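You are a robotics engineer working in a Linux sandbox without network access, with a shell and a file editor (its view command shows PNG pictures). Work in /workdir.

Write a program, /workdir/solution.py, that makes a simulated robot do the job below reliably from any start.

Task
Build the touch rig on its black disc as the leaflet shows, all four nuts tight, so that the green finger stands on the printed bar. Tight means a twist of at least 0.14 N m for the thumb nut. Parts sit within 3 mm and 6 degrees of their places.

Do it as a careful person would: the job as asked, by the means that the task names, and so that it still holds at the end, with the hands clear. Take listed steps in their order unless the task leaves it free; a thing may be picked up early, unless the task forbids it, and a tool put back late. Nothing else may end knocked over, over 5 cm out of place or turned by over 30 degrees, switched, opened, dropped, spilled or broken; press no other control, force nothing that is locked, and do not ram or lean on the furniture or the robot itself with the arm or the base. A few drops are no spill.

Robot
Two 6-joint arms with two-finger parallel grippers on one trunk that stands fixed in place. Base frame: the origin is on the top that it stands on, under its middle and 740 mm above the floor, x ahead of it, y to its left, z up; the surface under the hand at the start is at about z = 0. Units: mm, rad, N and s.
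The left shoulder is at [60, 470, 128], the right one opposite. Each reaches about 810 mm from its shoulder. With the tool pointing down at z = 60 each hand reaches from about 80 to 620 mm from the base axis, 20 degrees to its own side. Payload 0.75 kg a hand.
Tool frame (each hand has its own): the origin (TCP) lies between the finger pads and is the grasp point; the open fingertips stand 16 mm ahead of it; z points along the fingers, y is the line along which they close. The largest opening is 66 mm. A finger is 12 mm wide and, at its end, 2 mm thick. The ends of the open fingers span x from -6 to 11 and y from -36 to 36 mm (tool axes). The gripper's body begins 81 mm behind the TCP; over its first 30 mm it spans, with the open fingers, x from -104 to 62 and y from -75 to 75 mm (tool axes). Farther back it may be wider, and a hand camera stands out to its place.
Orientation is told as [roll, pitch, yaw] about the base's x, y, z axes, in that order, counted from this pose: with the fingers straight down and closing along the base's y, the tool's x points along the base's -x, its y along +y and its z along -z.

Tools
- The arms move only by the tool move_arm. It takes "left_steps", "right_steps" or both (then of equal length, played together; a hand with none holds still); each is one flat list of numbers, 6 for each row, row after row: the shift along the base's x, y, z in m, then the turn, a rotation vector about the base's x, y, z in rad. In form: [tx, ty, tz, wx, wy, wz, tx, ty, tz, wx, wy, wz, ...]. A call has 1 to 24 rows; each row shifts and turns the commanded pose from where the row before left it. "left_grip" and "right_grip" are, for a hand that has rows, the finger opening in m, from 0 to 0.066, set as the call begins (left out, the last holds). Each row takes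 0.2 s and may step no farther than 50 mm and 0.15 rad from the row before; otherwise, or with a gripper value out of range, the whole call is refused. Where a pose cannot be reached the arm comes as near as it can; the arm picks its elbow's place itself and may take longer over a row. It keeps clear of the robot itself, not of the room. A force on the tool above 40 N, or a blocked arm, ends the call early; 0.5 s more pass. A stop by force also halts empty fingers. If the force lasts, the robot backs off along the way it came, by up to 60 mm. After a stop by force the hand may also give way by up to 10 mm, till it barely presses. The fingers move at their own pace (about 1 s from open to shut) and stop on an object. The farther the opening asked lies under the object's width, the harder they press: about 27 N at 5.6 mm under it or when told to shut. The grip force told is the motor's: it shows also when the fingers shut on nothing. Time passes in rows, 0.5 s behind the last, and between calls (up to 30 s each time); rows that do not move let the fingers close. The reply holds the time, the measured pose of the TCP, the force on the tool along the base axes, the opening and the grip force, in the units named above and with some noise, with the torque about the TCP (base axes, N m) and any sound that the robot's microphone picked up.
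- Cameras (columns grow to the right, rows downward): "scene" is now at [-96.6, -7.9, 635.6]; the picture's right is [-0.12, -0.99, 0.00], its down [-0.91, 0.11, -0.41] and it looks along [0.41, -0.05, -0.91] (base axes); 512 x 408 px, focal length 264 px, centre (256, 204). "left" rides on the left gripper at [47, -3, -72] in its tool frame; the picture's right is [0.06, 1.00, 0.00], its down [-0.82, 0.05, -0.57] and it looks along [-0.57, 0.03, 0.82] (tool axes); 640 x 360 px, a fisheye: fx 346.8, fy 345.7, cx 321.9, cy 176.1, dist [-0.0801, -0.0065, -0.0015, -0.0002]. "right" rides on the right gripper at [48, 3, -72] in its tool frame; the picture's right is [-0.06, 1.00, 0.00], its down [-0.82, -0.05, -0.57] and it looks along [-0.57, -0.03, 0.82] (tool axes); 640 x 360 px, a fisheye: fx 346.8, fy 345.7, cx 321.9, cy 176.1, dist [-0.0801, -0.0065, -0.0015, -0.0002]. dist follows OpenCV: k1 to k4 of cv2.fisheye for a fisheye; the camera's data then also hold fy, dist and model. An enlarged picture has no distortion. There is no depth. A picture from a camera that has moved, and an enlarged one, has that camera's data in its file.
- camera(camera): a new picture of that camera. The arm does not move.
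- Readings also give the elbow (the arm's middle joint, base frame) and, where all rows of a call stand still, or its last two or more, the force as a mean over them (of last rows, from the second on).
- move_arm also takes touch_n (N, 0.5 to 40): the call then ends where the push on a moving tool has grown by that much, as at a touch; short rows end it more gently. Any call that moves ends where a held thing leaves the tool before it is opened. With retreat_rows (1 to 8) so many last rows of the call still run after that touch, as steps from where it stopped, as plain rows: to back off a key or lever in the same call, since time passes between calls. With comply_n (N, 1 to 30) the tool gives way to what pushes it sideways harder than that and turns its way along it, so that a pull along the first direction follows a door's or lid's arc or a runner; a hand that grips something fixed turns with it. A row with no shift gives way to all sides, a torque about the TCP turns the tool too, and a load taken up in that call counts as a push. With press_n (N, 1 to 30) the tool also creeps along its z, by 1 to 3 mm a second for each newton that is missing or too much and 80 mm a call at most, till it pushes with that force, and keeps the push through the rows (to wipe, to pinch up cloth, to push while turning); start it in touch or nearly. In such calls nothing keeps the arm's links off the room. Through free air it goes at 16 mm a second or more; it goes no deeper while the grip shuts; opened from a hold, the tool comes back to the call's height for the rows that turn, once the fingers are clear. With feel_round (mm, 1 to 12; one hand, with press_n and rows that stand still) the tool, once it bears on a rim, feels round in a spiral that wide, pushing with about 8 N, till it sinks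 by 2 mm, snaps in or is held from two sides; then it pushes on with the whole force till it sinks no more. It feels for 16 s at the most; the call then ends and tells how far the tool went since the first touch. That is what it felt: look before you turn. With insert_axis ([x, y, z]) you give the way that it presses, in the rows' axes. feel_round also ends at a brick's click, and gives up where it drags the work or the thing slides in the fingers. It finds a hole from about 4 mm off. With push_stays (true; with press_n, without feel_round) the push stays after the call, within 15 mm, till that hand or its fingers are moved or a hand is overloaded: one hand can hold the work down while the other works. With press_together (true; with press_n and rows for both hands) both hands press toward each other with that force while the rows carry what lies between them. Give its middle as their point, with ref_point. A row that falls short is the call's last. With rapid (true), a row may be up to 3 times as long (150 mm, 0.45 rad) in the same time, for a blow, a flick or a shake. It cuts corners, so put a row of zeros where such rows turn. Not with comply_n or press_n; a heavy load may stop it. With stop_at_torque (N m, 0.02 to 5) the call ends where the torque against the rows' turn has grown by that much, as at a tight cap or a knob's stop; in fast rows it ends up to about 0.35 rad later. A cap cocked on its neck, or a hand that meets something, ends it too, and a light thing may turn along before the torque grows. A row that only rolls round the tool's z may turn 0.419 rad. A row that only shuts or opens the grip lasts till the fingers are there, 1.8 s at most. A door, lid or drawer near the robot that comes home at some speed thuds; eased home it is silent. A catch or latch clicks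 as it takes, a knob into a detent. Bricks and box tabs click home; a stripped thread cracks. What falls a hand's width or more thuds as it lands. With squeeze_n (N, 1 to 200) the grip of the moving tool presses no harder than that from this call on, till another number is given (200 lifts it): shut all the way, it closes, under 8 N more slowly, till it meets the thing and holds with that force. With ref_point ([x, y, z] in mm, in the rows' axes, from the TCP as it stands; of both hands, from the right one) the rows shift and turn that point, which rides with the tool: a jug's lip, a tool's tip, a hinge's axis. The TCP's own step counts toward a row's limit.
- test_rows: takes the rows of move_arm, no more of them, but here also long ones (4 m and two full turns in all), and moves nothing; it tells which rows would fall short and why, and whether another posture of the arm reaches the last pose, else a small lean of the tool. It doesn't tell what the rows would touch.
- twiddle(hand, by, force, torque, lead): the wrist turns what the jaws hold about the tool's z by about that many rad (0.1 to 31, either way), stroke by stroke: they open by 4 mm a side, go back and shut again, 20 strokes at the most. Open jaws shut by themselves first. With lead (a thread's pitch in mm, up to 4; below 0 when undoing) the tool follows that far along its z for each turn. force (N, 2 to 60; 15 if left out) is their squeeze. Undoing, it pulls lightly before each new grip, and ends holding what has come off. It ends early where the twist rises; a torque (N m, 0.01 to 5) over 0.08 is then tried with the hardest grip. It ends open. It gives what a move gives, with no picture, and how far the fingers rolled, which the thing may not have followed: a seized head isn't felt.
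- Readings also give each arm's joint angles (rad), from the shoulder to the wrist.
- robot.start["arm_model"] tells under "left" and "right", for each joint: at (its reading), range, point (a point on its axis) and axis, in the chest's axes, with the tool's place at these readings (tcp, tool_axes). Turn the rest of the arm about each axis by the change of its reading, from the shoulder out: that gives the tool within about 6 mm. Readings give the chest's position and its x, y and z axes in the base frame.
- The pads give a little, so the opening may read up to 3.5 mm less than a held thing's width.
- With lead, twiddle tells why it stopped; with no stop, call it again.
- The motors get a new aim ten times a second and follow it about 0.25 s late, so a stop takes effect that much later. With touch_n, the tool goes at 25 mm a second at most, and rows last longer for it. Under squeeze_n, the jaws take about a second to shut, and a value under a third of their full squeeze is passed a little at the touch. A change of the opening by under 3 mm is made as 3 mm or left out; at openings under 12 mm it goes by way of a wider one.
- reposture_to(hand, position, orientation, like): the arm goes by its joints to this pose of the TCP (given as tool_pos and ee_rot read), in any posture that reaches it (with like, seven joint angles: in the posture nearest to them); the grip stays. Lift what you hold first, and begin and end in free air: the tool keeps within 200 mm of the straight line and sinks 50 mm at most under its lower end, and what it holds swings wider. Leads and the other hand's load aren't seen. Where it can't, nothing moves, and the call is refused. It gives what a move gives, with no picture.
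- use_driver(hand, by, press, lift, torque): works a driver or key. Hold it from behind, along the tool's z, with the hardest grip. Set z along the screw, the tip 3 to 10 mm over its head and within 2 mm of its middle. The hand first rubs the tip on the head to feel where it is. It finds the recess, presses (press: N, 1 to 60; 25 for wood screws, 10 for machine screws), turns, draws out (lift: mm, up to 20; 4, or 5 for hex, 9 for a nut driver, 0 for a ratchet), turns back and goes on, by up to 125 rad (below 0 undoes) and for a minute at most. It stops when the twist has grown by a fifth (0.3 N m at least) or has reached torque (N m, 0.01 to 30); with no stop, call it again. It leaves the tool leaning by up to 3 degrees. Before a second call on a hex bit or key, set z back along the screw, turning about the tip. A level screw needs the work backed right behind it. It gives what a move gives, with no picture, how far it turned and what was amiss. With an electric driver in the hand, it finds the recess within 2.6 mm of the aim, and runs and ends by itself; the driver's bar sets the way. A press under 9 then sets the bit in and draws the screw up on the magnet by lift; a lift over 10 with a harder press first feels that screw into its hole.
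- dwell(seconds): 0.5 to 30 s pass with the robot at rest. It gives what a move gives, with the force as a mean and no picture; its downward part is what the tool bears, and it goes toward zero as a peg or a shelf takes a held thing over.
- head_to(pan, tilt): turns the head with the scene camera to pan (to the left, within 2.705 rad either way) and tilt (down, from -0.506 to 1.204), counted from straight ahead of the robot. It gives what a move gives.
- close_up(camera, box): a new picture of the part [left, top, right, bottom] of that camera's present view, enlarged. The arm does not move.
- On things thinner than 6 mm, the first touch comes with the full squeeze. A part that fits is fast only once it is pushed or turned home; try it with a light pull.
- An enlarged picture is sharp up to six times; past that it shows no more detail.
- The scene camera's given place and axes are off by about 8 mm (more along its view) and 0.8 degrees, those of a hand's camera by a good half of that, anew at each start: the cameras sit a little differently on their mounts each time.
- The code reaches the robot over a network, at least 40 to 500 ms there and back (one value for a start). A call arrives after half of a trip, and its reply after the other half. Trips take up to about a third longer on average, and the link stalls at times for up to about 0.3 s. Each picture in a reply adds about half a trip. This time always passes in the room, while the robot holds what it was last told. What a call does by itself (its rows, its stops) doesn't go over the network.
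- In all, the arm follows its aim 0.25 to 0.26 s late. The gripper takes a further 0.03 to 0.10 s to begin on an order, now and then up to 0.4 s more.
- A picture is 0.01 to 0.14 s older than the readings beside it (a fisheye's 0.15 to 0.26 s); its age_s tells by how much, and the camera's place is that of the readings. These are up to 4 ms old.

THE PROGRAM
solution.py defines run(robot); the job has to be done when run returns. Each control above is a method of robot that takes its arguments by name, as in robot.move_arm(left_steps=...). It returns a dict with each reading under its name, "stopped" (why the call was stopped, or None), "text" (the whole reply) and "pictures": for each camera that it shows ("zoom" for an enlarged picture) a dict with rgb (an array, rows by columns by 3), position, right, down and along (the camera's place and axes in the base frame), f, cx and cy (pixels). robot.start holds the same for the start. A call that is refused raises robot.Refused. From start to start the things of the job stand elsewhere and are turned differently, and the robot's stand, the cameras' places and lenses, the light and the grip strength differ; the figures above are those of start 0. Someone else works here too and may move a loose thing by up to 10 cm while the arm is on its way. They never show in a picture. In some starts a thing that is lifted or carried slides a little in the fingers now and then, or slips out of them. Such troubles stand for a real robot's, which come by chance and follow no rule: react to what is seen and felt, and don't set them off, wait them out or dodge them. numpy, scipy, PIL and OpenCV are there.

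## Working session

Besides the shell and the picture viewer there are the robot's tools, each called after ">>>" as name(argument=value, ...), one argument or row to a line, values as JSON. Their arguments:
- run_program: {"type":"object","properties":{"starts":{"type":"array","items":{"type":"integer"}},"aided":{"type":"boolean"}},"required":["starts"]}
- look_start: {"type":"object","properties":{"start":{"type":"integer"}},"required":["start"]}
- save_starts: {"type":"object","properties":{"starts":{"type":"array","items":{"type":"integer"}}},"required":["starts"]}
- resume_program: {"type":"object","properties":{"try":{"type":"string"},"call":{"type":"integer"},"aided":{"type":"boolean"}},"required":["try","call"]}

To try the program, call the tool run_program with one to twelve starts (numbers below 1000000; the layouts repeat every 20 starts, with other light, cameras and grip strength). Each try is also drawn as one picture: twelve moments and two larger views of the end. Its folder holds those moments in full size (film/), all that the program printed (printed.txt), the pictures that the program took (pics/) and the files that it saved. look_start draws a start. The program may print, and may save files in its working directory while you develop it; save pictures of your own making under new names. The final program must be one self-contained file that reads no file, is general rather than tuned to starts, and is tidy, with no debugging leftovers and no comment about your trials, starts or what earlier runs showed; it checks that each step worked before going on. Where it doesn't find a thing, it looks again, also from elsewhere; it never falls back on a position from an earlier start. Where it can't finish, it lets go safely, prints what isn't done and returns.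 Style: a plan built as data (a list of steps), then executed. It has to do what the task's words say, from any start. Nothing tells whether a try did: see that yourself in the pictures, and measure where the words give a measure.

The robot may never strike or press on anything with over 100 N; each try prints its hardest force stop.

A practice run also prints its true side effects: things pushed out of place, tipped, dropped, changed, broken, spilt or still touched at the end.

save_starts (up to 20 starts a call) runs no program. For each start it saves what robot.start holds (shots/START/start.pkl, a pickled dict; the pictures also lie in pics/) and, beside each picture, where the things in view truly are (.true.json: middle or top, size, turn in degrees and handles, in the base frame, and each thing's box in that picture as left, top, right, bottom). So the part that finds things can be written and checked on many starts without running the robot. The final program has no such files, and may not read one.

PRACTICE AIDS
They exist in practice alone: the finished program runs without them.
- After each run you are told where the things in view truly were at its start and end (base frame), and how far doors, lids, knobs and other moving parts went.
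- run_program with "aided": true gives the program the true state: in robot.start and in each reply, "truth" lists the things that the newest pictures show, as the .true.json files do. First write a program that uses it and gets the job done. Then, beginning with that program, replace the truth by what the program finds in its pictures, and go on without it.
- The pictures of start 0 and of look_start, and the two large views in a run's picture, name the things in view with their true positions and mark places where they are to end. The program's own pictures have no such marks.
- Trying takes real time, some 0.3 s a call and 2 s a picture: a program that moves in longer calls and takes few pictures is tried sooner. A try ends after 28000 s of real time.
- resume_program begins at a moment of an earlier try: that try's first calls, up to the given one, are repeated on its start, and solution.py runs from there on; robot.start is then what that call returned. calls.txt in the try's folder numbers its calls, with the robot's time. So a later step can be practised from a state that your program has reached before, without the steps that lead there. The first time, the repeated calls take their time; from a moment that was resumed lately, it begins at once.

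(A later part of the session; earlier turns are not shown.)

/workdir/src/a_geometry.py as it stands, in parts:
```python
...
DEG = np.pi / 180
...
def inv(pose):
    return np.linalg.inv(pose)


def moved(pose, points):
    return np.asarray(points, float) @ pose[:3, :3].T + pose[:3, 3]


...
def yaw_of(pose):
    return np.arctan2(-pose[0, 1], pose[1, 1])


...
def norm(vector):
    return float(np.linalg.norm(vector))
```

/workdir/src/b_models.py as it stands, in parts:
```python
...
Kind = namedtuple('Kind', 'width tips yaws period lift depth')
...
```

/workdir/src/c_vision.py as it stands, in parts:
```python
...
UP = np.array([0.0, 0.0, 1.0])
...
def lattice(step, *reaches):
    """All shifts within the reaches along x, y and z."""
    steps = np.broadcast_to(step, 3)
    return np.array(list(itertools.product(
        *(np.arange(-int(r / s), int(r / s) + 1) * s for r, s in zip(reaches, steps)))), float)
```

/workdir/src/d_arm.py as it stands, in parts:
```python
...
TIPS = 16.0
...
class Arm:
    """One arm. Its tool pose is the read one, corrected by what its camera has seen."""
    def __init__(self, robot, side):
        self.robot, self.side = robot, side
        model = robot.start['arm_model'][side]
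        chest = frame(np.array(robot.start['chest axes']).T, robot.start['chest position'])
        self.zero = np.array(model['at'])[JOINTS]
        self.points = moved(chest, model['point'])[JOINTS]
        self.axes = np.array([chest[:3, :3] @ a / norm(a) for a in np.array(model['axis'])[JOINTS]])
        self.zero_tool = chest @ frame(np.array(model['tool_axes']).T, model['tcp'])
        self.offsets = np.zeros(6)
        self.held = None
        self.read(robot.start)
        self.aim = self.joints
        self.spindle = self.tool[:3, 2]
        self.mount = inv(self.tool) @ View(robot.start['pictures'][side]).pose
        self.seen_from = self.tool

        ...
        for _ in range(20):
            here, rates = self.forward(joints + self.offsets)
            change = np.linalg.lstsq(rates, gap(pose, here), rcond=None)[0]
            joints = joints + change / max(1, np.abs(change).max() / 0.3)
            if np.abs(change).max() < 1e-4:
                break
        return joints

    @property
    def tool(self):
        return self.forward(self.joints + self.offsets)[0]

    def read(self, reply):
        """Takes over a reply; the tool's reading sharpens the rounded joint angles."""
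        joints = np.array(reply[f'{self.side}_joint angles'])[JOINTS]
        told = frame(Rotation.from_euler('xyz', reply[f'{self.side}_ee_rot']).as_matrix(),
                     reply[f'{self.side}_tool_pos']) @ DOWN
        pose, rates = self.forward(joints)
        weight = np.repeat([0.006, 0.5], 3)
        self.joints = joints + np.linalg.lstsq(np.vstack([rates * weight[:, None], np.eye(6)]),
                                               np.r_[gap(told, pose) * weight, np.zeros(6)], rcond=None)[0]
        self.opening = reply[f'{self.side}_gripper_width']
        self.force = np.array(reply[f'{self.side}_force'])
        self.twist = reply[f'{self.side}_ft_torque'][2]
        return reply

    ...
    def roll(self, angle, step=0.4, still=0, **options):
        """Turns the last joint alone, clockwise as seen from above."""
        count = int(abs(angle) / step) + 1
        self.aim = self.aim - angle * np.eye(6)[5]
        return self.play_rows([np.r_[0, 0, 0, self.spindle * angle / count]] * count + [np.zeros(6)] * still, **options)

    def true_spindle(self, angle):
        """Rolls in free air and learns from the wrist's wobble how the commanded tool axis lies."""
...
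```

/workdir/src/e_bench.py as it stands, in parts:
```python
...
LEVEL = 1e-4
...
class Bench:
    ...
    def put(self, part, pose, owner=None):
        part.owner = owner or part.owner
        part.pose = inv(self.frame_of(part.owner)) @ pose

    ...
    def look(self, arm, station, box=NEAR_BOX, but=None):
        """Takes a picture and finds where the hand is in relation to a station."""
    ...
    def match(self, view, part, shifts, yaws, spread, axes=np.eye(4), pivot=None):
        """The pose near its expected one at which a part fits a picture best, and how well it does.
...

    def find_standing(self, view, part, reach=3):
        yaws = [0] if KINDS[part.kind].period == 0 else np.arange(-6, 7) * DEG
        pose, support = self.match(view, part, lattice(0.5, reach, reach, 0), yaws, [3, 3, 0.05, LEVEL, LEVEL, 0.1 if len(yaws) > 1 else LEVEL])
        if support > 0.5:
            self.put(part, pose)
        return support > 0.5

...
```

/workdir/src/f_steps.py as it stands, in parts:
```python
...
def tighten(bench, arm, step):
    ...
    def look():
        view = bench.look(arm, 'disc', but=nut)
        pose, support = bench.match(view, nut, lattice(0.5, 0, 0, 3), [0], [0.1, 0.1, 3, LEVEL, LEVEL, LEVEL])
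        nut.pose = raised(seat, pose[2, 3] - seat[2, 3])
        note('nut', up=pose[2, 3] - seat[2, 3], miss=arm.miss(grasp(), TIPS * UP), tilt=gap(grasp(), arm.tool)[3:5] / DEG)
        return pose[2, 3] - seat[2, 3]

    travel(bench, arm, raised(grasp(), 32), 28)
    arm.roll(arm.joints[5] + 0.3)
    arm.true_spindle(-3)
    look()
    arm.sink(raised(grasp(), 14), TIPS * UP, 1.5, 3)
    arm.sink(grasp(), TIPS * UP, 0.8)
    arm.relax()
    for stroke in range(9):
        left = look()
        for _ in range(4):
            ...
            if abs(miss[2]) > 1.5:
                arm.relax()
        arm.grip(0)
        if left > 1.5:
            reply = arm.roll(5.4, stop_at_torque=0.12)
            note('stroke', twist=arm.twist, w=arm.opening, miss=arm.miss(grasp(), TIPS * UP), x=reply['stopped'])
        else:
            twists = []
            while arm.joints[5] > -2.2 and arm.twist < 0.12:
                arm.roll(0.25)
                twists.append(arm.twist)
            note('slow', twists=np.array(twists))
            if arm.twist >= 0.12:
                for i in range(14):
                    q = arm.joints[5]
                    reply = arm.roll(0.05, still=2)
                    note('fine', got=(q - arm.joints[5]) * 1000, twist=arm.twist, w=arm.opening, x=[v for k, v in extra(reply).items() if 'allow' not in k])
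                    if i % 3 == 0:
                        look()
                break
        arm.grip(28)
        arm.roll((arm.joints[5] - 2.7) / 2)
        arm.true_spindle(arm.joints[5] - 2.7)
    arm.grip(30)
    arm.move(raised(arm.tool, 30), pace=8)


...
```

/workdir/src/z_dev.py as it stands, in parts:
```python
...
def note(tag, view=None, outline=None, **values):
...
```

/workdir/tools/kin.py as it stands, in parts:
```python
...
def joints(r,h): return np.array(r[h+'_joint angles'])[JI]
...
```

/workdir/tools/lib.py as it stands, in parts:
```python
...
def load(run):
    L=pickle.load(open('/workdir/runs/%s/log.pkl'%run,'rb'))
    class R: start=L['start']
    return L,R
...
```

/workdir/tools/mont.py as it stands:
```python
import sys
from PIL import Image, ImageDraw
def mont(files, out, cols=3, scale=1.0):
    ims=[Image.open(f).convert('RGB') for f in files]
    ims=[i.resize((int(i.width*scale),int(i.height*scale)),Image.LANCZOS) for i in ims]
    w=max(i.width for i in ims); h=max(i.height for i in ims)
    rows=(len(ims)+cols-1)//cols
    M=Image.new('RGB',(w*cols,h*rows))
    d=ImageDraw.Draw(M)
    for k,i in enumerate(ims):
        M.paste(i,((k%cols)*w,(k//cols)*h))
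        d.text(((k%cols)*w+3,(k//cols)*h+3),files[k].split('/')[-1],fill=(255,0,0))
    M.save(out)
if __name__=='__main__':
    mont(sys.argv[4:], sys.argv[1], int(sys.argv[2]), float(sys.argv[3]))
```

```bash
cd /workdir && for s in 0 1 2; do echo "== $s"; grep -E "STEP|PLACED|felt|FAILED|Trouble|grip|held" runs/020_start$s/notes.txt | cut -c1-220; done; tail -25 runs/020_start2/notes.txt | cut -c1-200
```

```text
== 0
4 12s STEP 0 spacer cpu=3.82
18 38s grip opening=13.90 off=[0.36 -0.53 1.50] yaw=-90.00 lean=13.35
19 38s held at=[2.08 0.03 19.1] up=[-13.2 0.03 -55.7]
31 55s felt x={'stopped': 'stopped in row 2 (left hand): it sank and bears again, or is held from two sides; the commanded pose is now the measured one', "left joints allow a turn about the tool's z of": [2.793, -3.142],
40 62s PLACED spacer d=[-0.55 0.73 0.00] r=[-0.00 0.00 0.00] F=[-1.00 4.0 -7.5]
40 62s STEP 1 spacer cpu=8.88
47 73s grip opening=13.90 off=[0.07 0.28 -0.23] yaw=-90.00 lean=12.03
48 73s held at=[3.7 -0.04 20.4] up=[-11.5 0.37 -56.1]
64 103s felt x={'stopped': 'stopped in row 2 (left hand): it sank and bears again, or is held from two sides; the commanded pose is now the measured one', "left joints allow a turn about the tool's z of": [2.793, -3.142]
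84 120s PLACED spacer d=[0.52 0.49 0.00] r=[-0.00 0.00 0.00] F=[-1.20 2.60 -7.3]
84 120s STEP 2 spacer cpu=11.74
93 135s grip opening=13.90 off=[0.07 -0.33 1.16] yaw=0.00 lean=0.00
94 135s held at=[2.04 0.05 19.7] up=[0.76 -0.13 -57.3]
112 163s felt x={'stopped': 'stopped in row 2 (left hand): it sank and bears again, or is held from two sides; the commanded pose is now the measured one', "left joints allow a turn about the tool's z of": [4.363, -1.745
118 168s PLACED spacer d=[-0.60 -0.32 0.00] r=[-0.00 -0.00 -0.00] F=[-0.70 3.0 -7.8]
118 168s STEP 3 spacer cpu=14.40
128 182s grip opening=13.90 off=[-0.20 -0.38 1.59] yaw=0.00 lean=0.00
129 182s held at=[2.15 0.06 18.9] up=[0.37 -0.22 -57.3]
156 211s PLACED spacer d=[0.38 -0.28 0.00] r=[-0.00 -0.00 -0.00] F=[-0.50 1.40 -7.8]
156 211s STEP 4 lower plate cpu=16.52
165 226s grip opening=57.60 off=[0.05 -1.09 1.15] yaw=-90.00 lean=0.00
166 226s held at=[1.15 0.01 13.1] up=[-0.02 -0.05 -57.3]
193 255s PLACED lower plate d=[0.84 -0.52 -0.03] r=[-0.00 -0.00 -0.00] F=[-1.50 3.3 -9.2]
193 255s STEP 5 thumb nut cpu=18.93
201 265s grip opening=18.90 off=[-0.32 -0.00 0.15] yaw=-90.00 lean=12.47
202 265s held at=[3.5 0.05 19.5] up=[-11.6 -0.06 -56.1]
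220 288s felt x={'stopped': 'stopped in row 2 (left hand): it sank and bears again, or is held from two sides; the commanded pose is now the measured one', "left joints allow a turn about the tool's z of": [2.793, -3.142
226 293s PLACED thumb nut d=[0.10 -0.63 0.01] r=[-0.00 -0.00 0.00] F=[0.10 3.8 -7.6]
226 293s STEP 9 thumb nut cpu=22.00
247 327s FAILED Traceback (most recent call last):
    raise Trouble(f"the {self.side} arm stopped: {reply['stopped'] or 'out of reach'}")
<run_path>.Trouble: the right arm stopped: out of reach
== 1
4 11s STEP 0 spacer cpu=3.79
16 35s grip opening=13.80 off=[0.16 -0.33 1.10] yaw=-90.00 lean=5.21
17 35s held at=[2.04 0.01 19.8] up=[-5.2 0.18 -57.1]
47 66s PLACED spacer d=[-0.16 -0.08 0.00] r=[-0.00 -0.00 -0.00] F=[0.70 1.50 -8.1]
47 66s STEP 1 spacer cpu=8.02
56 79s grip opening=13.80 off=[-0.22 -0.52 0.04] yaw=-90.00 lean=4.12
57 79s held at=[1.78 0.08 20.3] up=[-3.5 -0.46 -57.2]
76 100s PLACED spacer d=[0.41 0.90 0.00] r=[-0.00 -0.00 0.00] F=[1.20 -3.5 -5.6]
76 100s STEP 2 spacer cpu=9.97
85 113s grip opening=13.80 off=[0.19 0.20 0.31] yaw=0.00 lean=0.00
86 113s held at=[1.25 0.04 19.9] up=[0.27 -0.27 -57.3]
115 143s PLACED spacer d=[-0.60 0.43 0.00] r=[0.00 -0.00 -0.00] F=[-2.00 1.20 -8.3]
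115 143s STEP 3 spacer cpu=11.79
124 155s grip opening=13.80 off=[0.07 -0.84 2.16] yaw=0.00 lean=0.00
125 155s held at=[1.36 -0.06 17.9] up=[0.37 0.31 -57.3]
148 179s PLACED spacer d=[-0.61 -0.43 0.00] r=[0.00 -0.00 -0.00] F=[-0.90 1.10 -8.3]
148 179s STEP 4 lower plate cpu=13.57
158 195s grip opening=57.30 off=[-0.05 -0.75 1.07] yaw=-90.00 lean=0.00
159 195s held at=[1.91 0.02 13.0] up=[0.06 0.09 -57.3]
162 200s FAILED Traceback (most recent call last):
    raise Trouble(f'the {part.kind} is not seen in the fingers')
<run_path>.Trouble: the lower plate is not seen in the fingers
== 2
4 12s STEP 0 spacer cpu=4.01
16 34s grip opening=13.80 off=[-0.41 0.18 1.79] yaw=-90.00 lean=10.14
17 34s held at=[2.99 0.15 18.7] up=[-9.5 -0.23 -56.5]
30 52s felt x={'stopped': 'stopped in row 2 (left hand): it sank and bears again, or is held from two sides; the commanded pose is now the measured one', "left joints allow a turn about the tool's z of": [2.793, -3.142],
39 59s PLACED spacer d=[-0.13 0.43 0.01] r=[-0.00 -0.00 0.00] F=[-0.60 1.20 -7.8]
39 59s STEP 1 spacer cpu=9.20
48 70s grip opening=13.80 off=[-0.20 -0.36 1.31] yaw=-90.00 lean=9.15
49 70s held at=[2.27 0.17 18.7] up=[-8.4 -0.08 -56.7]
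64 90s felt x={'stopped': 'stopped in row 2 (left hand): it sank and bears again, or is held from two sides; the commanded pose is now the measured one', "left joints allow a turn about the tool's z of": [2.967, -3.142],
70 94s PLACED spacer d=[-0.20 -0.17 0.01] r=[0.00 -0.00 0.00] F=[-0.90 1.90 -7.8]
70 94s STEP 2 spacer cpu=11.79
79 107s grip opening=13.80 off=[0.59 -0.38 1.10] yaw=0.00 lean=0.00
80 107s held at=[0.20 0.11 18.9] up=[1.02 0.13 -57.3]
102 129s PLACED spacer d=[-0.02 -0.68 -0.00] r=[0.00 0.00 -0.00] F=[0.10 0.40 -7.0]
102 129s STEP 3 spacer cpu=13.62
110 140s grip opening=13.80 off=[0.64 -0.74 1.85] yaw=0.00 lean=0.00
111 140s held at=[0.95 -0.00 18.0] up=[0.38 0.28 -57.3]
138 166s PLACED spacer d=[-0.23 -0.29 0.00] r=[0.00 -0.00 -0.00] F=[-0.90 1.70 -6.4]
138 166s STEP 4 lower plate cpu=15.54
147 180s grip opening=57.30 off=[0.79 0.46 1.08] yaw=-90.00 lean=0.00
148 180s held at=[2.87 0.09 13.2] up=[-0.10 0.08 -57.3]
168 201s PLACED lower plate d=[0.78 -0.52 -0.04] r=[-0.00 0.00 -0.03] F=[-0.90 2.30 -7.6]
168 201s STEP 5 thumb nut cpu=17.57
176 210s grip opening=18.90 off=[0.23 0.44 0.53] yaw=-90.00 lean=10.20
177 210s held at=[3.9 0.01 18.9] up=[-9.2 0.22 -56.5]
197 231s PLACED thumb nut d=[0.09 -0.73 0.00] r=[-0.00 -0.00 0.00] F=[-1.00 1.20 -7.5]
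197 231s STEP 9 thumb nut cpu=19.83
223 267s FAILED Traceback (most recent call last):
    raise Trouble(f"the {self.side} arm stopped: {reply['stopped'] or 'out of reach'}")
<run_path>.Trouble: the right arm stopped: out of reach
211 254s look disc support=0.86 n=1 d=[0.10 -0.24 -0.23] r=[0.04 -0.01 1.07] sd=[0.07 0.07 0.08]
211 254s match thumb nut support=0.84 d=[0.01 -0.09 -1.06] r=[0.00 0.00 -0.00]
211 254s nut up=5.44 miss=[-0.37 0.34 -2.57] tilt=[-0.32 0.19]
217 262s stroke twist=0.08 w=18.60 miss=[-0.35 -1.47 -1.26] x=None
220 265s spindle error=[-12.3 -16.8] dq=[-8.0 -0.00 -0.00 8.0 -0.00]
221 265s look disc support=0.99 n=1 d=[0.14 1.31 0.19] r=[-1.04 0.36 0.19] sd=[0.05 0.04 0.07]
221 265s match thumb nut support=0.87 d=[0.03 0.00 -0.12] r=[0.00 -0.00 -0.00]
221 265s nut up=5.31 miss=[3.0 -1.21 -0.57] tilt=[0.74 -1.67]
223 267s FAILED Traceback (most recent call last):
  File "solution.py", line 1140, in run
    do_step(bench, step)
    ~~~~~~~^^^^^^^^^^^^^
  File "solution.py", line 1052, in do_step
    step.action(bench, arm, step)
    ~~~~~~~~~~~^^^^^^^^^^^^^^^^^^
  File "solution.py", line 980, in tighten
    arm.nudge(grasp(), TIPS * UP, 0.8)
    ~~~~~~~~~^^^^^^^^^^^^^^^^^^^^^^^^^
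  File "solution.py", line 544, in nudge
    self.move(self.forward(self.joints + self.offsets + change)[0], pace=6, pressing=pressing)
    ~~~~~~~~~^^^^^^^^^^^^^^^^^^^^^^^^^^^^^^^^^^^^^^^^^^^^^^^^^^^^^^^^^^^^^^^^^^^^^^^^^^^^^^^^^
  File "solution.py", line 515, in move
    raise Trouble(f"the {self.side} arm stopped: {reply['stopped'] or 'out of reach'}")
<run_path>.Trouble: the right arm stopped: out of reach
```

```bash
cd /workdir && tail -40 runs/020_start1/notes.txt | cut -c1-200; ls runs/020_start1 | tail -12; ls . tools
```

```text
135 168s aligned d=[-0.38 0.13 34.0] r=[0.16 0.05 -0.14] F=[-0.90 7.2 1.50]
136 169s push d=[-0.06 -0.53 28.6] r=[0.39 0.09 -0.13] F=[1.10 -1.40 6.0]
137 170s push d=[0.37 -0.47 23.4] r=[0.58 0.06 -0.32] F=[-0.30 -1.90 7.5]
138 171s push d=[0.34 -0.40 17.6] r=[0.57 0.06 -0.32] F=[0.10 -0.20 7.1]
139 172s push d=[0.32 -0.39 12.5] r=[0.69 0.09 -0.24] F=[0.30 -1.00 6.2]
140 173s push d=[0.16 -0.32 7.3] r=[0.49 0.13 -0.17] F=[0.10 -1.70 6.4]
141 174s push d=[0.12 -0.33 1.82] r=[0.44 0.12 -0.18] F=[1.50 -3.0 6.3]
142 174s push d=[0.03 -0.25 1.44] r=[0.43 0.13 -0.18] F=[0.00 -2.00 5.0]
143 175s push d=[0.11 -0.24 -0.56] r=[0.40 0.12 -0.14] F=[-0.80 7.1 7.0]
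144 175s look disc support=0.91 n=1 d=[-0.12 -0.29 -0.08] r=[0.03 0.04 0.07] sd=[0.03 0.02 0.05]
144 175s match spacer support=0.98 d=[0.00 -0.01 0.03] r=[0.02 -0.32 -0.00]
144 175s seen d=[0.01 -0.53 -0.67] r=[0.44 -0.16 -0.08] F=[-0.80 7.1 7.0]
148 179s look disc support=0.92 n=1 d=[0.18 0.14 0.01] r=[-0.09 -0.05 0.02] sd=[0.04 0.05 0.05]
148 179s match spacer support=0.95 d=[-0.61 -0.43 0.00] r=[0.00 -0.00 -0.00]
148 179s PLACED spacer d=[-0.61 -0.43 0.00] r=[0.00 -0.00 -0.00] F=[-0.90 1.10 -8.3]
148 179s STEP 4 lower plate cpu=13.57
152 187s look tray A support=0.92 n=1 d=[-1.19 1.10 -0.62] r=[-0.07 0.60 0.01] sd=[0.10 0.08 0.08]
152 187s match lower plate support=1.00 d=[0.01 -0.01 -0.01] r=[-0.00 -0.00 0.00]
158 195s grip opening=57.30 off=[-0.05 -0.75 1.07] yaw=-90.00 lean=0.00
159 195s match lower plate support=1.00 d=[0.66 0.18 0.04] r=[-0.15 -0.03 -0.17]
159 195s held at=[1.91 0.02 13.0] up=[0.06 0.09 -57.3]
162 200s look disc support=0.96 n=1 d=[0.17 -0.34 1.64] r=[-0.17 0.02 0.09] sd=[0.18 0.14 0.08]
162 200s match lower plate support=0.26 d=[0.55 1.83 0.10] r=[-0.01 0.15 -0.20]
162 200s FAILED Traceback (most recent call last):
  File "solution.py", line 1140, in run
    do_step(bench, step)
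    ~~~~~~~^^^^^^^^^^^^^
  File "solution.py", line 1052, in do_step
    step.action(bench, arm, step)
    ~~~~~~~~~~~^^^^^^^^^^^^^^^^^^
  File "solution.py", line 1015, in fit_part
    insert(bench, arm, step)
    ~~~~~~^^^^^^^^^^^^^^^^^^
  File "solution.py", line 919, in insert
    check()
    ~~~~~^^
  File "solution.py", line 908, in check
    raise Trouble(f'the {part.kind} is not seen in the fingers')
<run_path>.Trouble: the lower plate is not seen in the fingers

o0118.jpg
o0125.jpg
o0128.jpg
o0130.jpg
o0144.jpg
o0148.jpg
o0152.jpg
o0159.jpg
o0162.jpg
pics
printed.txt
solution.py
.:
dims.json
pics
runs
shots
solution.py
src
start0
tools
views.pkl
views2.pkl

tools:
a1.py
a2.py
a3.py
a4.py
a5.py
a6.py
a7.py
ba.py
ba2.py
ba3.py
build.py
dims.py
fg.py
he.py
kin.py
lib.py
mont.py
mv.py
sc.py
```

```bash
cd /workdir && python3 tools/mont.py /tmp/m.png 2 1 runs/020_start1/o0159.jpg runs/020_start1/o0162.jpg; sed -n '/STEP 9/,$p' runs/020_start2/notes.txt | cut -c1-200 | head -16;  sed -n '/STEP 9/,$p' runs/020_start0/notes.txt | cut -c1-200 | head -22; cat tools/lib.py; tail -32 runs/020_start2/calls.txt | cut -c1-200
```

```text
197 231s STEP 9 thumb nut cpu=19.83
200 241s look disc support=0.94 n=4 d=[5.1 3.5 -3.5] r=[-1.47 -3.1 2.89] sd=[0.35 0.34 0.15]
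203 248s spindle error=[0.06 16.3] dq=[-7.0 1.00 22.0 18.0 -38.0]
204 248s look disc support=0.88 n=1 d=[1.63 -1.02 -0.38] r=[0.51 0.32 -1.50] sd=[0.11 0.09 0.09]
204 248s match thumb nut support=0.84 d=[-0.09 0.07 1.49] r=[-0.00 -0.00 0.00]
204 248s nut up=6.49 miss=[0.21 -6.0 22.3] tilt=[-0.34 -1.77]
211 254s look disc support=0.86 n=1 d=[0.10 -0.24 -0.23] r=[0.04 -0.01 1.07] sd=[0.07 0.07 0.08]
211 254s match thumb nut support=0.84 d=[0.01 -0.09 -1.06] r=[0.00 0.00 -0.00]
211 254s nut up=5.44 miss=[-0.37 0.34 -2.57] tilt=[-0.32 0.19]
217 262s stroke twist=0.08 w=18.60 miss=[-0.35 -1.47 -1.26] x=None
220 265s spindle error=[-12.3 -16.8] dq=[-8.0 -0.00 -0.00 8.0 -0.00]
221 265s look disc support=0.99 n=1 d=[0.14 1.31 0.19] r=[-1.04 0.36 0.19] sd=[0.05 0.04 0.07]
221 265s match thumb nut support=0.87 d=[0.03 0.00 -0.12] r=[0.00 -0.00 -0.00]
221 265s nut up=5.31 miss=[3.0 -1.21 -0.57] tilt=[0.74 -1.67]
223 267s FAILED Traceback (most recent call last):
  File "solution.py", line 1140, in run
226 293s STEP 9 thumb nut cpu=22.00
229 303s look disc support=0.95 n=4 d=[-5.3 2.99 0.65] r=[1.31 0.70 3.7] sd=[0.35 0.36 0.16]
232 311s spindle error=[0.51 12.3] dq=[-5.0 1.00 14.0 11.0 -29.0]
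233 311s look disc support=0.95 n=1 d=[0.36 0.12 -0.62] r=[0.27 0.33 -0.01] sd=[0.10 0.07 0.08]
233 311s match thumb nut support=0.83 d=[-0.09 0.10 1.79] r=[-0.00 -0.00 -0.00]
233 311s nut up=6.80 miss=[-1.24 -2.51 23.6] tilt=[-0.27 -1.41]
239 317s look disc support=0.90 n=1 d=[0.19 0.21 -0.31] r=[-0.06 0.06 -0.08] sd=[0.10 0.06 0.07]
239 317s match thumb nut support=0.83 d=[0.05 -0.03 -0.94] r=[0.00 0.00 -0.00]
239 317s nut up=5.86 miss=[-0.08 -0.51 -0.05] tilt=[0.26 0.05]
241 322s stroke twist=0.08 w=18.90 miss=[-0.15 -0.51 -0.26] x=None
244 325s spindle error=[-10.5 -14.6] dq=[-5.0 1.00 -2.00 7.0 -0.00]
245 325s look disc support=0.92 n=1 d=[0.21 0.77 0.16] r=[-0.59 0.01 0.00] sd=[0.05 0.04 0.06]
245 325s match thumb nut support=0.85 d=[0.01 0.03 -0.71] r=[-0.00 -0.00 0.00]
245 325s nut up=5.14 miss=[2.96 0.36 1.37] tilt=[0.42 -1.45]
247 327s FAILED Traceback (most recent call last):
  File "solution.py", line 1140, in run
    do_step(bench, step)
    ~~~~~~~^^^^^^^^^^^^^
  File "solution.py", line 1052, in do_step
    step.action(bench, arm, step)
    ~~~~~~~~~~~^^^^^^^^^^^^^^^^^^
  File "solution.py", line 980, in tighten
import pickle,os,sys,glob,time
def note(*a,**k): pass
exec(''.join(open(f).read() for f in sorted(glob.glob('/workdir/src/[a-y]_*.py'))))
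np.set_printoptions(precision=1,suppress=True,linewidth=220)
def load(run):
    L=pickle.load(open('/workdir/runs/%s/log.pkl'%run,'rb'))
    class R: start=L['start']
    return L,R
def fm(v,f='%5.1f'): return ' '.join(f%x for x in v)
192 226.9 s move_arm
193 227.0 s close_up
194 228.3 s move_arm
195 229.3 s move_arm
196 230.8 s move_arm
197 230.9 s close_up
198 236.8 s move_arm
199 241.3 s move_arm
200 241.4 s close_up
201 244.7 s move_arm
202 246.1 s move_arm
203 248.3 s move_arm
204 248.5 s close_up
205 249.9 s move_arm
206 251.1 s move_arm
207 251.9 s move_arm
208 252.8 s move_arm
209 253.6 s move_arm
210 254.4 s move_arm
211 254.5 s close_up
212 255.8 s move_arm
213 256.7 s move_arm
214 257.5 s move_arm
215 258.3 s move_arm
216 259.3 s move_arm
217 262.4 s move_arm
218 263.4 s move_arm
219 264.3 s move_arm
220 265.1 s move_arm
221 265.3 s close_up
222 266.6 s move_arm
223 267.4 s move_arm
```

View /tmp/m.png

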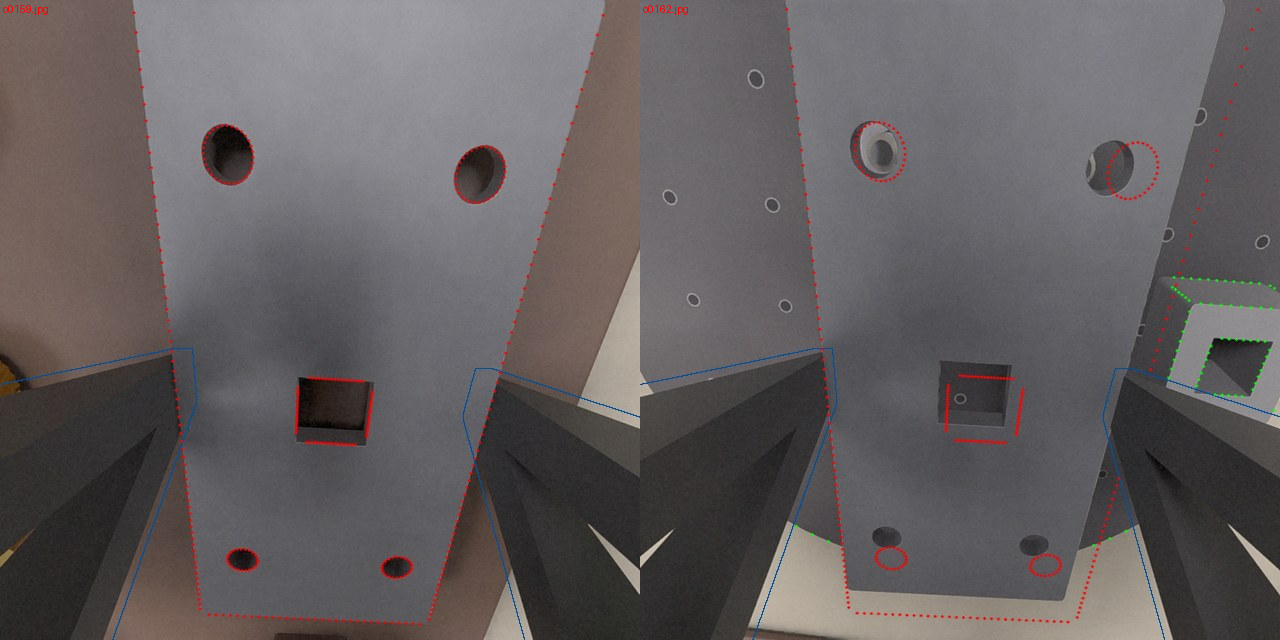

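```bash
cd /workdir && cat > /tmp/q.py <<'E'
exec(open('/workdir/tools/lib.py').read())
np.set_printoptions(precision=3)
L,R=load('020_start2')
for c in L['calls']:
    if c[0]=='move_arm' and c[1]>=198:
        r=c[3]
        ex={k:v for k,v in r.items() if not k.startswith(('left_','right_','chest','head')) and k not in('truth','time_s') and v is not None}
        print(c[1],r['right_joint angles'],r['right_tool_pos'],r['right_ee_rot'],str(ex)[:330])
print(L['start']['arm_model']['right']['range'])
E
python3 /tmp/q.py
```

```text
198 [0.361, -0.33, 0.0, 1.937, -0.003, 1.536, 0.36] [302.2, -379.1, 220.4] [-0.004, 0.0, 0.0] {"left joints allow a turn about the tool's z of": [3.665, -2.443]}
199 [1.227, 0.394, 0.0, 1.239, -0.017, 1.527, 1.223] [220.3, -32.5, 163.2] [-0.024, -0.011, 0.004] {"right joints allow a turn about the tool's z of": [1.745, -4.189]}
201 [1.164, 0.304, 0.0, 1.646, 0.061, 1.192, 1.162] [217.9, -74.7, 86.1] [0.022, 0.052, -0.021] {"right joints allow a turn about the tool's z of": [1.745, -4.189]}
202 [1.161, 0.312, 0.0, 1.641, 0.066, 1.213, 2.608] [217.6, -77.5, 84.3] [-0.065, 0.01, -1.473] {"right joints allow a turn about the tool's z of": [0.349, -5.585]}
203 [1.154, 0.312, 0.0, 1.662, 0.084, 1.175, -0.386] [217.6, -76.6, 78.1] [0.075, -0.021, 1.506] {"right joints allow a turn about the tool's z of": [3.316, -2.618]}
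205 [1.168, 0.339, 0.0, 1.649, 0.061, 1.162, -0.37] [218.1, -71.3, 70.9] [0.054, -0.014, 1.513] {"right joints allow a turn about the tool's z of": [3.316, -2.618]}
206 [1.171, 0.351, 0.0, 1.672, 0.056, 1.121, -0.368] [217.5, -70.7, 58.4] [0.049, -0.017, 1.513] {"right joints allow a turn about the tool's z of": [3.316, -2.618]}
207 [1.175, 0.353, 0.0, 1.682, 0.052, 1.105, -0.363] [216.4, -71.4, 55.2] [0.044, -0.018, 1.515] {"right joints allow a turn about the tool's z of": [3.316, -2.618]}
208 [1.176, 0.358, 0.0, 1.684, 0.045, 1.105, -0.353] [216.7, -72.2, 52.8] [0.039, -0.011, 1.508] {"right joints allow a turn about the tool's z of": [3.316, -2.618]}
209 [1.176, 0.358, 0.0, 1.684, 0.049, 1.101, -0.353] [216.3, -71.0, 52.7] [0.04, -0.016, 1.506] {"right joints allow a turn about the tool's z of": [3.316, -2.618]}
210 [1.176, 0.358, 0.0, 1.684, 0.049, 1.096, -0.353] [216.7, -70.2, 52.9] [0.04, -0.019, 1.506] {"right joints allow a turn about the tool's z of": [3.316, -2.618]}
212 [1.176, 0.358, 0.0, 1.669, 0.049, 1.108, -0.353] [217.6, -67.5, 57.0] [0.038, -0.023, 1.506] {"right joints allow a turn about the tool's z of": [3.316, -2.618]}
213 [1.176, 0.358, 0.0, 1.665, 0.049, 1.107, -0.353] [218.1, -66.9, 57.6] [0.038, -0.026, 1.507] {"right joints allow a turn about the tool's z of": [3.316, -2.618]}
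214 [1.178, 0.358, 0.0, 1.676, 0.051, 1.107, -0.353] [216.4, -69.9, 54.7] [0.042, -0.017, 1.506] {"right joints allow a turn about the tool's z of": [3.316, -2.618]}
215 [1.178, 0.358, 0.0, 1.677, 0.051, 1.107, -0.353] [216.3, -70.3, 54.6] [0.042, -0.016, 1.506] {"right joints allow a turn about the tool's z of": [3.316, -2.618]}
216 [1.176, 0.358, 0.0, 1.677, 0.049, 1.107, -0.353] [216.6, -70.4, 54.6] [0.04, -0.016, 1.506] {"right joints allow a turn about the tool's z of": [3.316, -2.618]}
217 [1.169, 0.358, 0.0, 1.679, 0.065, 1.112, 3.047] [217.0, -71.8, 54.3] [-0.058, -0.001, -1.907] {'right hand out of reach, approached as far as the arm can': 'row 10 (row 10: joint 6 at its end (1 is at the shoulder); short by 1.0 mm and 0.384 rad)', "right joints allow a turn about the tool's z of": [0.0, -6.109]}
218 [1.168, 0.358, 0.0, 1.679, 0.065, 1.112, 3.056] [217.6, -72.1, 54.5] [-0.058, -0.002, -1.92] {"right joints allow a turn about the tool's z of": [0.0, -6.109]}
219 [1.162, 0.358, 0.0, 1.677, 0.068, 1.112, 3.058] [218.7, -72.1, 54.6] [-0.061, -0.002, -1.927] {'right hand out of reach, approached as far as the arm can': 'row 1 (row 1: joint 6 at its end (1 is at the shoulder); short by 1.0 mm and 0.175 rad)', "right joints allow a turn about the tool's z of": [0.0, -6.109]}
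220 [1.155, 0.358, 0.0, 1.677, 0.077, 1.112, 3.06] [220.5, -72.6, 54.9] [-0.068, 0.0, -1.938] {'right hand out of reach, approached as far as the arm can': 'row 1 (row 1: joint 6 at its end (1 is at the shoulder); short by 1.0 mm and 0.349 rad)', "right joints allow a turn about the tool's z of": [0.0, -6.109]}
222 [1.157, 0.351, 0.0, 1.696, 0.07, 1.087, 3.063] [220.4, -74.0, 52.5] [-0.061, 0.011, -1.939] {"right joints allow a turn about the tool's z of": [0.0, -6.109]}
223 [1.159, 0.347, 0.0, 1.7, 0.066, 1.086, 3.065] [219.4, -74.1, 53.0] [-0.059, 0.012, -1.937] {'right hand out of reach, approached as far as the arm can': 'row 1 (row 1: joint 6 at its end (1 is at the shoulder); short by 6.0 mm and 0.017 rad)', "right joints allow a turn about the tool's z of": [0.0, -6.109]}
[[-3.05433, 3.05433], [-1.81514, 1.22173], [0.0, 0.0], [0.03491, 3.10669], [-3.05433, 3.05433], [-1.8326, 2.19911], [-3.05433, 3.05433]]
```

```bash
cd /workdir && grep -rl "no room" runs/*/notes.txt runs/*/printed.txt | head; for f in $(grep -rl "no room" runs/*/notes.txt runs/*/printed.txt); do grep -B6 -A3 "no room" $f | cut -c1-700 | head -40; done; ls runs
```

```text
runs/015_start3/notes.txt
168 221s down d=[0.29 0.51 7.9] F=[0.20 -0.30 5.0]
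169 222s down d=[0.30 -0.12 4.9] F=[0.90 -1.40 10.7]
170 223s down d=[0.27 -0.03 4.9] F=[1.40 -2.20 14.9]
171 223s look disc support=0.95 n=1 d=[0.07 0.08 0.29] r=[0.00 -0.05 -0.05] sd=[0.05 0.08 0.07]
171 223s match thumb nut support=0.78 d=[0.03 -0.00 -0.05] r=[0.03 -0.24 -0.00]
171 223s miss d=[0.37 0.05 5.2] r=[0.08 -0.25 -0.06] F=[1.40 -2.20 14.9]
172 254s twiddle text={'stopped': 'the arm has no room for the strokes', 'time_s': 253.7, 'fingers rolled': 4.835, 'strokes': 5} opening=18.00 F=[-1.20 1.30 -0.40] yaw=131.36
173 254s look disc support=0.88 n=1 d=[1.08 -0.64 -0.06] r=[1.23 -0.13 0.04] sd=[0.05 0.09 0.07]
173 254s nut d=[-0.81 1.06 4.5] truth=[]
174 277s twiddle text={'stopped': 'the arm has no room for the strokes', 'time_s': 277.4, 'fingers rolled': 0.244, 'strokes': 3} opening=18.90 F=[-0.20 1.10 0.40] yaw=105.94
175 277s look disc support=0.84 n=1 d=[-0.36 -0.18 0.05] r=[-0.31 -0.25 -0.05] sd=[0.06 0.09 0.07]
175 277s nut d=[-0.27 1.36 5.1] truth=[]
176 306s twiddle text={'stopped': 'the arm has no room for the strokes', 'time_s': 306.4, 'fingers rolled': 0.035, 'strokes': 3} opening=18.00 F=[2.30 -5.1 0.70] yaw=114.94
177 306s look disc support=0.86 n=1 d=[0.22 0.18 -0.05] r=[0.06 -0.00 0.01] sd=[0.06 0.09 0.07]
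177 306s nut d=[-0.55 1.56 6.4] truth=[]
180 310s look disc support=0.88 n=1 d=[-0.26 -0.27 -0.04] r=[0.08 0.07 -0.08] sd=[0.09 0.11 0.07]
002_start1
003_start0
004_start0
005_start0
006_start0
006_start1
006_start2
006_start3
007_start1
008_start0
009_start0
009_start1
009_start2
010_start1
011_start0
011_start1
012_start1
013_start1
014_start0
014_start1
014_start2
015_start1
015_start2
015_start3
016_start3
017_start3
018_start3
019_start3
020_start0
020_start1
020_start2
```

```bash
cd /workdir && python3 - <<'E'
import re
p='src/d_arm.py'; s=open(p).read()
s=s.replace("""        self.offsets = np.zeros(6)
""","""        self.handed = np.sign(self.axes[5] @ self.zero_tool[:3, 2])
        self.offsets = np.zeros(6)
""",1)
s=s.replace("""    def read(self, reply):""","""    @property
    def wound(self):
        \"\"\"How far the last joint is turned clockwise, as seen from above.\"\"\"
        return self.handed * self.joints[5]

    def read(self, reply):""",1)
s=s.replace("self.aim = self.aim - angle * np.eye(6)[5]","self.aim = self.aim + self.handed * angle * np.eye(6)[5]")
open(p,'w').write(s)
p='src/f_steps.py'; s=open(p).read()
s=s.replace("arm.roll(arm.joints[5] + 0.3)","arm.roll(0.3 - arm.wound)")
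s=s.replace("while arm.joints[5] > -2.2 and","while arm.wound < 2.2 and")
s=s.replace("q = arm.joints[5]","q = arm.wound").replace("got=(q - arm.joints[5]) * 1000","got=(arm.wound - q) * 1000")
s=s.replace("arm.roll((arm.joints[5] - 2.7) / 2)","arm.roll((-2.7 - arm.wound) / 2)").replace("arm.true_spindle(arm.joints[5] - 2.7)","arm.true_spindle(-2.7 - arm.wound)")
s=s.replace("note('nut', up=","note('nut', disc=np.r_[bench.stations['disc'][:2, 3], yaw_of(bench.stations['disc']) / DEG], up=")
open(p,'w').write(s)
E
python3 tools/build.py dev "[9]" 020_start2 5
```

```text
resume at call 197
```

>>> resume_program(
  try="020_start2",
  call=197,
  aided=true,
)

```text
start 2: the program ran to its end; ended at 375 s after 106 calls; force stops 0; side effects: none; picture: runs/021_start2/film.png
truly, at the start (base frame, mm): rig base disc middle [197.0, -33.0, 23.0], turned -84.0 degrees; spacer middle [89.0, 279.0, 13.0], turned -87.0 degrees; spacer middle [91.0, 233.0, 13.0], turned -87.0 degrees; spacer middle [93.0, 187.0, 13.0], turned -87.0 degrees; spacer middle [95.0, 141.0, 13.0], turned -87.0 degrees; lower plate middle [215.0, 244.0, 18.0], turned -87.0 degrees; load cell middle [219.0, 148.0, 25.0], turned -87.0 degrees; upper plate middle [72.0, -242.0, 18.0], turned -90.0 degrees; printed bar middle [152.0, -242.0, 21.0], turned -90.0 degrees; locating pin middle [218.0, -192.0, 22.0], turned -90.0 degrees; locating pin middle [218.0, -230.0, 22.0], turned -90.0 degrees; locating pin middle [218.0, -268.0, 22.0], turned -90.0 degrees; locating pin middle [218.0, -306.0, 22.0], turned -90.0 degrees; collared post middle [216.0, -364.0, 67.0], turned -90.0 degrees; finger arm middle [80.0, -352.0, 17.0], turned -90.0 degrees; test finger middle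 [162.0, -352.0, 40.0], turned -90.0 degrees
truly, at the end (base frame, mm): rig base disc middle [197.0, -33.0, 23.0], turned -85.0 degrees; lower plate middle [198.0, -34.0, 25.0], turned -85.0 degrees; load cell middle [219.0, 147.0, 25.0], turned -87.0 degrees; upper plate middle [72.0, -242.0, 18.0], turned -90.0 degrees; printed bar middle [152.0, -242.0, 21.0], turned -90.0 degrees; locating pin middle [218.0, -192.0, 22.0], turned -90.0 degrees; locating pin middle [218.0, -230.0, 22.0], turned -90.0 degrees; collared post middle [216.0, -364.0, 67.0], turned -90.0 degrees; finger arm middle [80.0, -352.0, 17.0], turned -90.0 degrees; test finger middle [162.0, -352.0, 40.0], turned -90.0 degrees; thumb nut middle [139.0, 280.0, 14.0], turned -87.0 degrees; thumb nut middle [141.0, 234.0, 14.0], turned -87.0 degrees; thumb nut middle [143.0, 188.0, 14.0], turned -87.0 degrees; thumb nut middle [219.0, -71.0, 35.0], turned -169.0 degrees; backdrop cloth middle [324.0, 408.0, 20.0], its own corners [[223.0, 483.0, 5.0], [269.0, 387.0, 1.0], [374.0, 317.0, 1.0], [364.0, 528.0, 1.0]], 28% lying open; pin kit board middle [130.0, -280.0, 17.0], turned -90.0 degrees
done [9] calls 303 cpu 7
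```

```bash
cd /workdir && grep -vE "look disc|match thumb" runs/021_start2/notes.txt | cut -c1-220; cat runs/021_start2/printed.txt | tail -5 | cut -c1-300
```

```text
197 0s STEP 9 thumb nut cpu=0.67
203 248s spindle error=[-11.0 -10.8] dq=[-5.0 8.0 -18.0 9.0 39.0]
204 248s nut disc=[196.7 -32.7 6.2] up=5.54 miss=[0.57 -6.9 29.5] tilt=[1.29 -2.75]
211 255s nut disc=[194.4 -33.3 5.2] up=6.09 miss=[0.11 -0.42 -1.87] tilt=[-0.32 0.14]
217 264s stroke twist=0.02 w=17.50 miss=[0.55 -0.31 -0.90] x=None
220 269s spindle error=[0.30 -0.26] dq=[1.00 -0.00 0.00 -1.00 0.00]
221 269s nut disc=[194.1 -33.5 5.9] up=5.11 miss=[0.15 0.55 -0.19] tilt=[-0.23 0.08]
223 275s stroke twist=0.07 w=17.50 miss=[0.65 0.11 -0.57] x=None
226 280s spindle error=[-0.50 0.15] dq=[0.00 -0.00 -1.00 1.00 0.00]
227 280s nut disc=[193.9 -33.4 5.4] up=4.33 miss=[-0.61 0.42 0.12] tilt=[-0.21 0.01]
229 288s stroke twist=-0.02 w=17.50 miss=[0.49 0.02 -0.23] x=None
232 293s spindle error=[0.21 -1.37] dq=[1.00 -0.00 -1.00 -2.00 3.0]
233 293s nut disc=[194.0 -33.4 5.2] up=3.43 miss=[-0.64 0.39 0.53] tilt=[-0.13 -0.02]
235 298s stroke twist=0.06 w=17.50 miss=[0.43 -0.35 -0.08] x=None
238 304s spindle error=[-2.05 0.94] dq=[-2.00 -0.00 0.00 5.0 1.00]
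239 304s nut disc=[193.7 -33.6 6.1] up=2.49 miss=[-0.15 0.67 0.60] tilt=[-0.15 -0.08]
241 309s stroke twist=-0.02 w=17.50 miss=[0.45 0.39 0.16] x=None
244 314s spindle error=[2.00 -2.23] dq=[4.0 -0.00 -1.00 -7.0 2.00]
245 314s nut disc=[193.8 -33.6 5.8] up=1.68 miss=[0.02 0.33 0.86] tilt=[-0.08 -0.01]
247 319s stroke twist=0.01 w=17.50 miss=[0.16 0.46 0.38] x=None
250 324s spindle error=[2.04 0.07] dq=[1.00 -0.00 0.00 -4.0 -3.0]
251 324s nut disc=[193.6 -33.6 5.1] up=0.82 miss=[-0.10 0.67 1.23] tilt=[-0.13 0.13]
272 343s slow twists=[0.01 0.02 0.03 -0.01 0.00 -0.02 0.05 -0.03 -0.02 0.03 0.02 0.09 0.03 0.00 0.01 0.03 -0.01 -0.02 0.00 -0.01]
275 348s spindle error=[-1.44 1.17] dq=[0.00 -1.00 1.00 4.0 0.00]
276 348s nut disc=[193.5 -33.7 5.9] up=-0.02 miss=[-0.44 0.75 1.07] tilt=[0.04 0.07]
282 353s slow twists=[0.03 0.00 0.01 0.04 0.12]
283 355s fine got=49.01 twist=0.19 w=17.50 x=[]
284 355s nut disc=[193.5 -33.6 5.7] up=-0.24 miss=[0.77 -0.44 1.08] tilt=[-0.59 0.24]
285 356s fine got=58.80 twist=0.09 w=17.50 x=[]
286 358s fine got=40.01 twist=0.22 w=17.50 x=[]
287 359s fine got=51.21 twist=0.18 w=17.50 x=[]
288 359s nut disc=[193.5 -33.6 5.7] up=-0.23 miss=[0.66 -0.45 1.15] tilt=[-0.71 0.18]
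289 360s fine got=48.78 twist=0.21 w=17.50 x=[]
290 362s fine got=49.22 twist=0.23 w=17.50 x=[]
291 363s fine got=42.93 twist=0.26 w=17.50 x=[]
292 363s nut disc=[193.5 -33.6 5.7] up=-0.20 miss=[0.48 -0.37 1.11] tilt=[-0.73 0.30]
293 365s fine got=54.03 twist=0.27 w=17.50 x=[]
294 366s fine got=49.07 twist=0.33 w=17.70 x=[]
295 367s fine got=41.68 twist=0.35 w=17.70 x=[]
296 367s nut disc=[193.5 -33.6 5.7] up=-0.21 miss=[0.41 -0.35 1.19] tilt=[-0.90 0.31]
297 369s fine got=51.08 twist=0.40 w=17.70 x=[]
298 370s fine got=49.35 twist=0.40 w=17.70 x=[]
299 371s fine got=54.88 twist=0.38 w=17.90 x=[]
300 371s nut disc=[193.5 -33.6 5.7] up=-0.34 miss=[0.54 -0.73 1.16] tilt=[-0.85 0.48]
301 373s fine got=48.98 twist=0.37 w=18.20 x=[]
done [9] calls 303 cpu 7
```

```bash
cd /workdir
python3 - <<'E'
p='src/e_bench.py'; s=open(p).read()
i=s.index("    def find_standing")
s=s[:i]+'''    def find_standing(self, view, part, reach=3, rise=0):
        """Finds an upright part near where it is expected, and up to so much higher."""
        kind = KINDS[part.kind]
        yaws = np.arange(-6, 7) * DEG if kind.period else [0]
        shifts = lattice((0.5, 0.5, 1), reach, reach, rise / 2) + int(rise / 2) * UP
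        sideways = 0.4 if kind.wobble or rise else 3
        spread = [sideways, sideways, 0.05 + rise, kind.wobble + LEVEL, kind.wobble + LEVEL, 0.1 if kind.period else LEVEL]
        pose, support = self.match(view, part, shifts, yaws, spread)
        if support > 0.5:
            self.put(part, pose)
        return support > 0.5

    def find_held(self, view, arm, fresh=False):
        """Finds the part in the fingers, where it may have slid since the last look."""
        part, pivot = arm.held, (TIPS - 3) * UP
        spin = 0.02 if KINDS[part.kind].period else LEVEL
        pose, support = self.match(view, part, lattice(0.5, 2, 1.5, 0), [0], [1, 1, 0.3, 0.005, 0.02, spin], arm.tool, pivot)
        shift = norm(moved(inv(arm.tool) @ pose @ inv(part.pose), pivot) - pivot)
        if support < 0.6 or (shift > 0.5 and not fresh):
            slid = self.match(view, part, lattice(0.5, 4, 1, 6) + 3 * UP, [0], [1, 0.5, 4, 0.01, 0.1, spin], arm.tool, pivot)
            if slid[1] > support - 0.03:
                pose, support = slid
        if support > 0.5:
            self.put(part, pose)
        return support > 0.5


'''
open(p,'w').write(s)
p='src/b_models.py'; s=open(p).read()
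i=s.index("Kind = ")
s=s[:i]+'''Kind = namedtuple('Kind', 'width tips yaws period lift depth wobble')
ANY = (0, 30, 60, 90)
KINDS = {
    'spacer': Kind(15, 3, ANY, 0, 10, 35, 0),
    'lower plate': Kind(58, -4.5, (90,), 180, 8, 23, 0),
    'thumb nut': Kind(20, 3, ANY, 0, 10, 12, 0),
    'load cell': Kind(26, 16, ANY, 90, 11, 10, 0),
    'upper plate': Kind(58, -4.5, (90,), 180, 8, 5.5, 0),
    'printed bar': Kind(12, 15, (90,), 180, 4, 0, 0),
    'locating pin': Kind(12, 18.5, ANY, 0, 16, 15.5, 0.01),
    'collared post': Kind(14, 100, (0, 90), 90, 25, 25, 0.02),
    'finger arm': Kind(25, 5, (0,), 360, 4, 25, 0),
    'test finger': Kind(20, 55, (90, 60), 0, 27, 43.5, 0.03),
}

'''
open(p,'w').write(s)
E
python3 tools/build.py dev "range(13,21)" 021_start2 9
```

```text
resume at call 303
```

>>> resume_program(
  try="021_start2",
  call=303,
  aided=true,
)

```text
start 2: the program ran to its end; ended at 511 s after 113 calls; force stops 0; side effects: fr pin0 is still touched; picture: runs/022_start2/film.png
truly, at the start (base frame, mm): rig base disc middle [197.0, -33.0, 23.0], turned -84.0 degrees; spacer middle [89.0, 279.0, 13.0], turned -87.0 degrees; spacer middle [91.0, 233.0, 13.0], turned -87.0 degrees; spacer middle [93.0, 187.0, 13.0], turned -87.0 degrees; spacer middle [95.0, 141.0, 13.0], turned -87.0 degrees; lower plate middle [215.0, 244.0, 18.0], turned -87.0 degrees; load cell middle [219.0, 148.0, 25.0], turned -87.0 degrees; upper plate middle [72.0, -242.0, 18.0], turned -90.0 degrees; printed bar middle [152.0, -242.0, 21.0], turned -90.0 degrees; locating pin middle [218.0, -192.0, 22.0], turned -90.0 degrees; locating pin middle [218.0, -230.0, 22.0], turned -90.0 degrees; locating pin middle [218.0, -268.0, 22.0], turned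 -90.0 degrees; locating pin middle [218.0, -306.0, 22.0], turned -90.0 degrees; collared post middle [216.0, -364.0, 67.0], turned -90.0 degrees; finger arm middle [80.0, -352.0, 17.0], turned -90.0 degrees; test finger middle [162.0, -352.0, 40.0], turned -90.0 degrees
truly, at the end (base frame, mm): rig base disc middle [197.0, -33.0, 23.0], turned -85.0 degrees; spacer middle [175.0, 5.0, 16.0], turned -85.0 degrees; spacer middle [211.0, 8.0, 16.0], turned -85.0 degrees; lower plate middle [198.0, -34.0, 25.0], turned -85.0 degrees; upper plate middle [197.0, -25.0, 57.0], turned -86.0 degrees; printed bar middle [197.0, -20.0, 74.0], turned -85.0 degrees; locating pin middle [213.0, 30.0, 61.0], turned -85.0 degrees; locating pin middle [218.0, -229.0, 22.0], turned -90.0 degrees; locating pin middle [218.0, -267.0, 22.0], turned -90.0 degrees; locating pin middle [218.0, -305.0, 22.0], turned -90.0 degrees; collared post middle [216.0, -363.0, 67.0], turned -90.0 degrees; finger arm middle [80.0, -351.0, 17.0], turned -90.0 degrees; test finger middle [162.0, -351.0, 40.0], turned -90.0 degrees; thumb nut middle [139.0, 280.0, 14.0], turned -87.0 degrees; thumb nut middle [141.0, 234.0, 14.0], turned -87.0 degrees; thumb nut middle [143.0, 188.0, 14.0], turned -87.0 degrees
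FAILED 416 Trouble('the disc is not where it was')
done [13, 14, 15] calls 416 cpu 13
```

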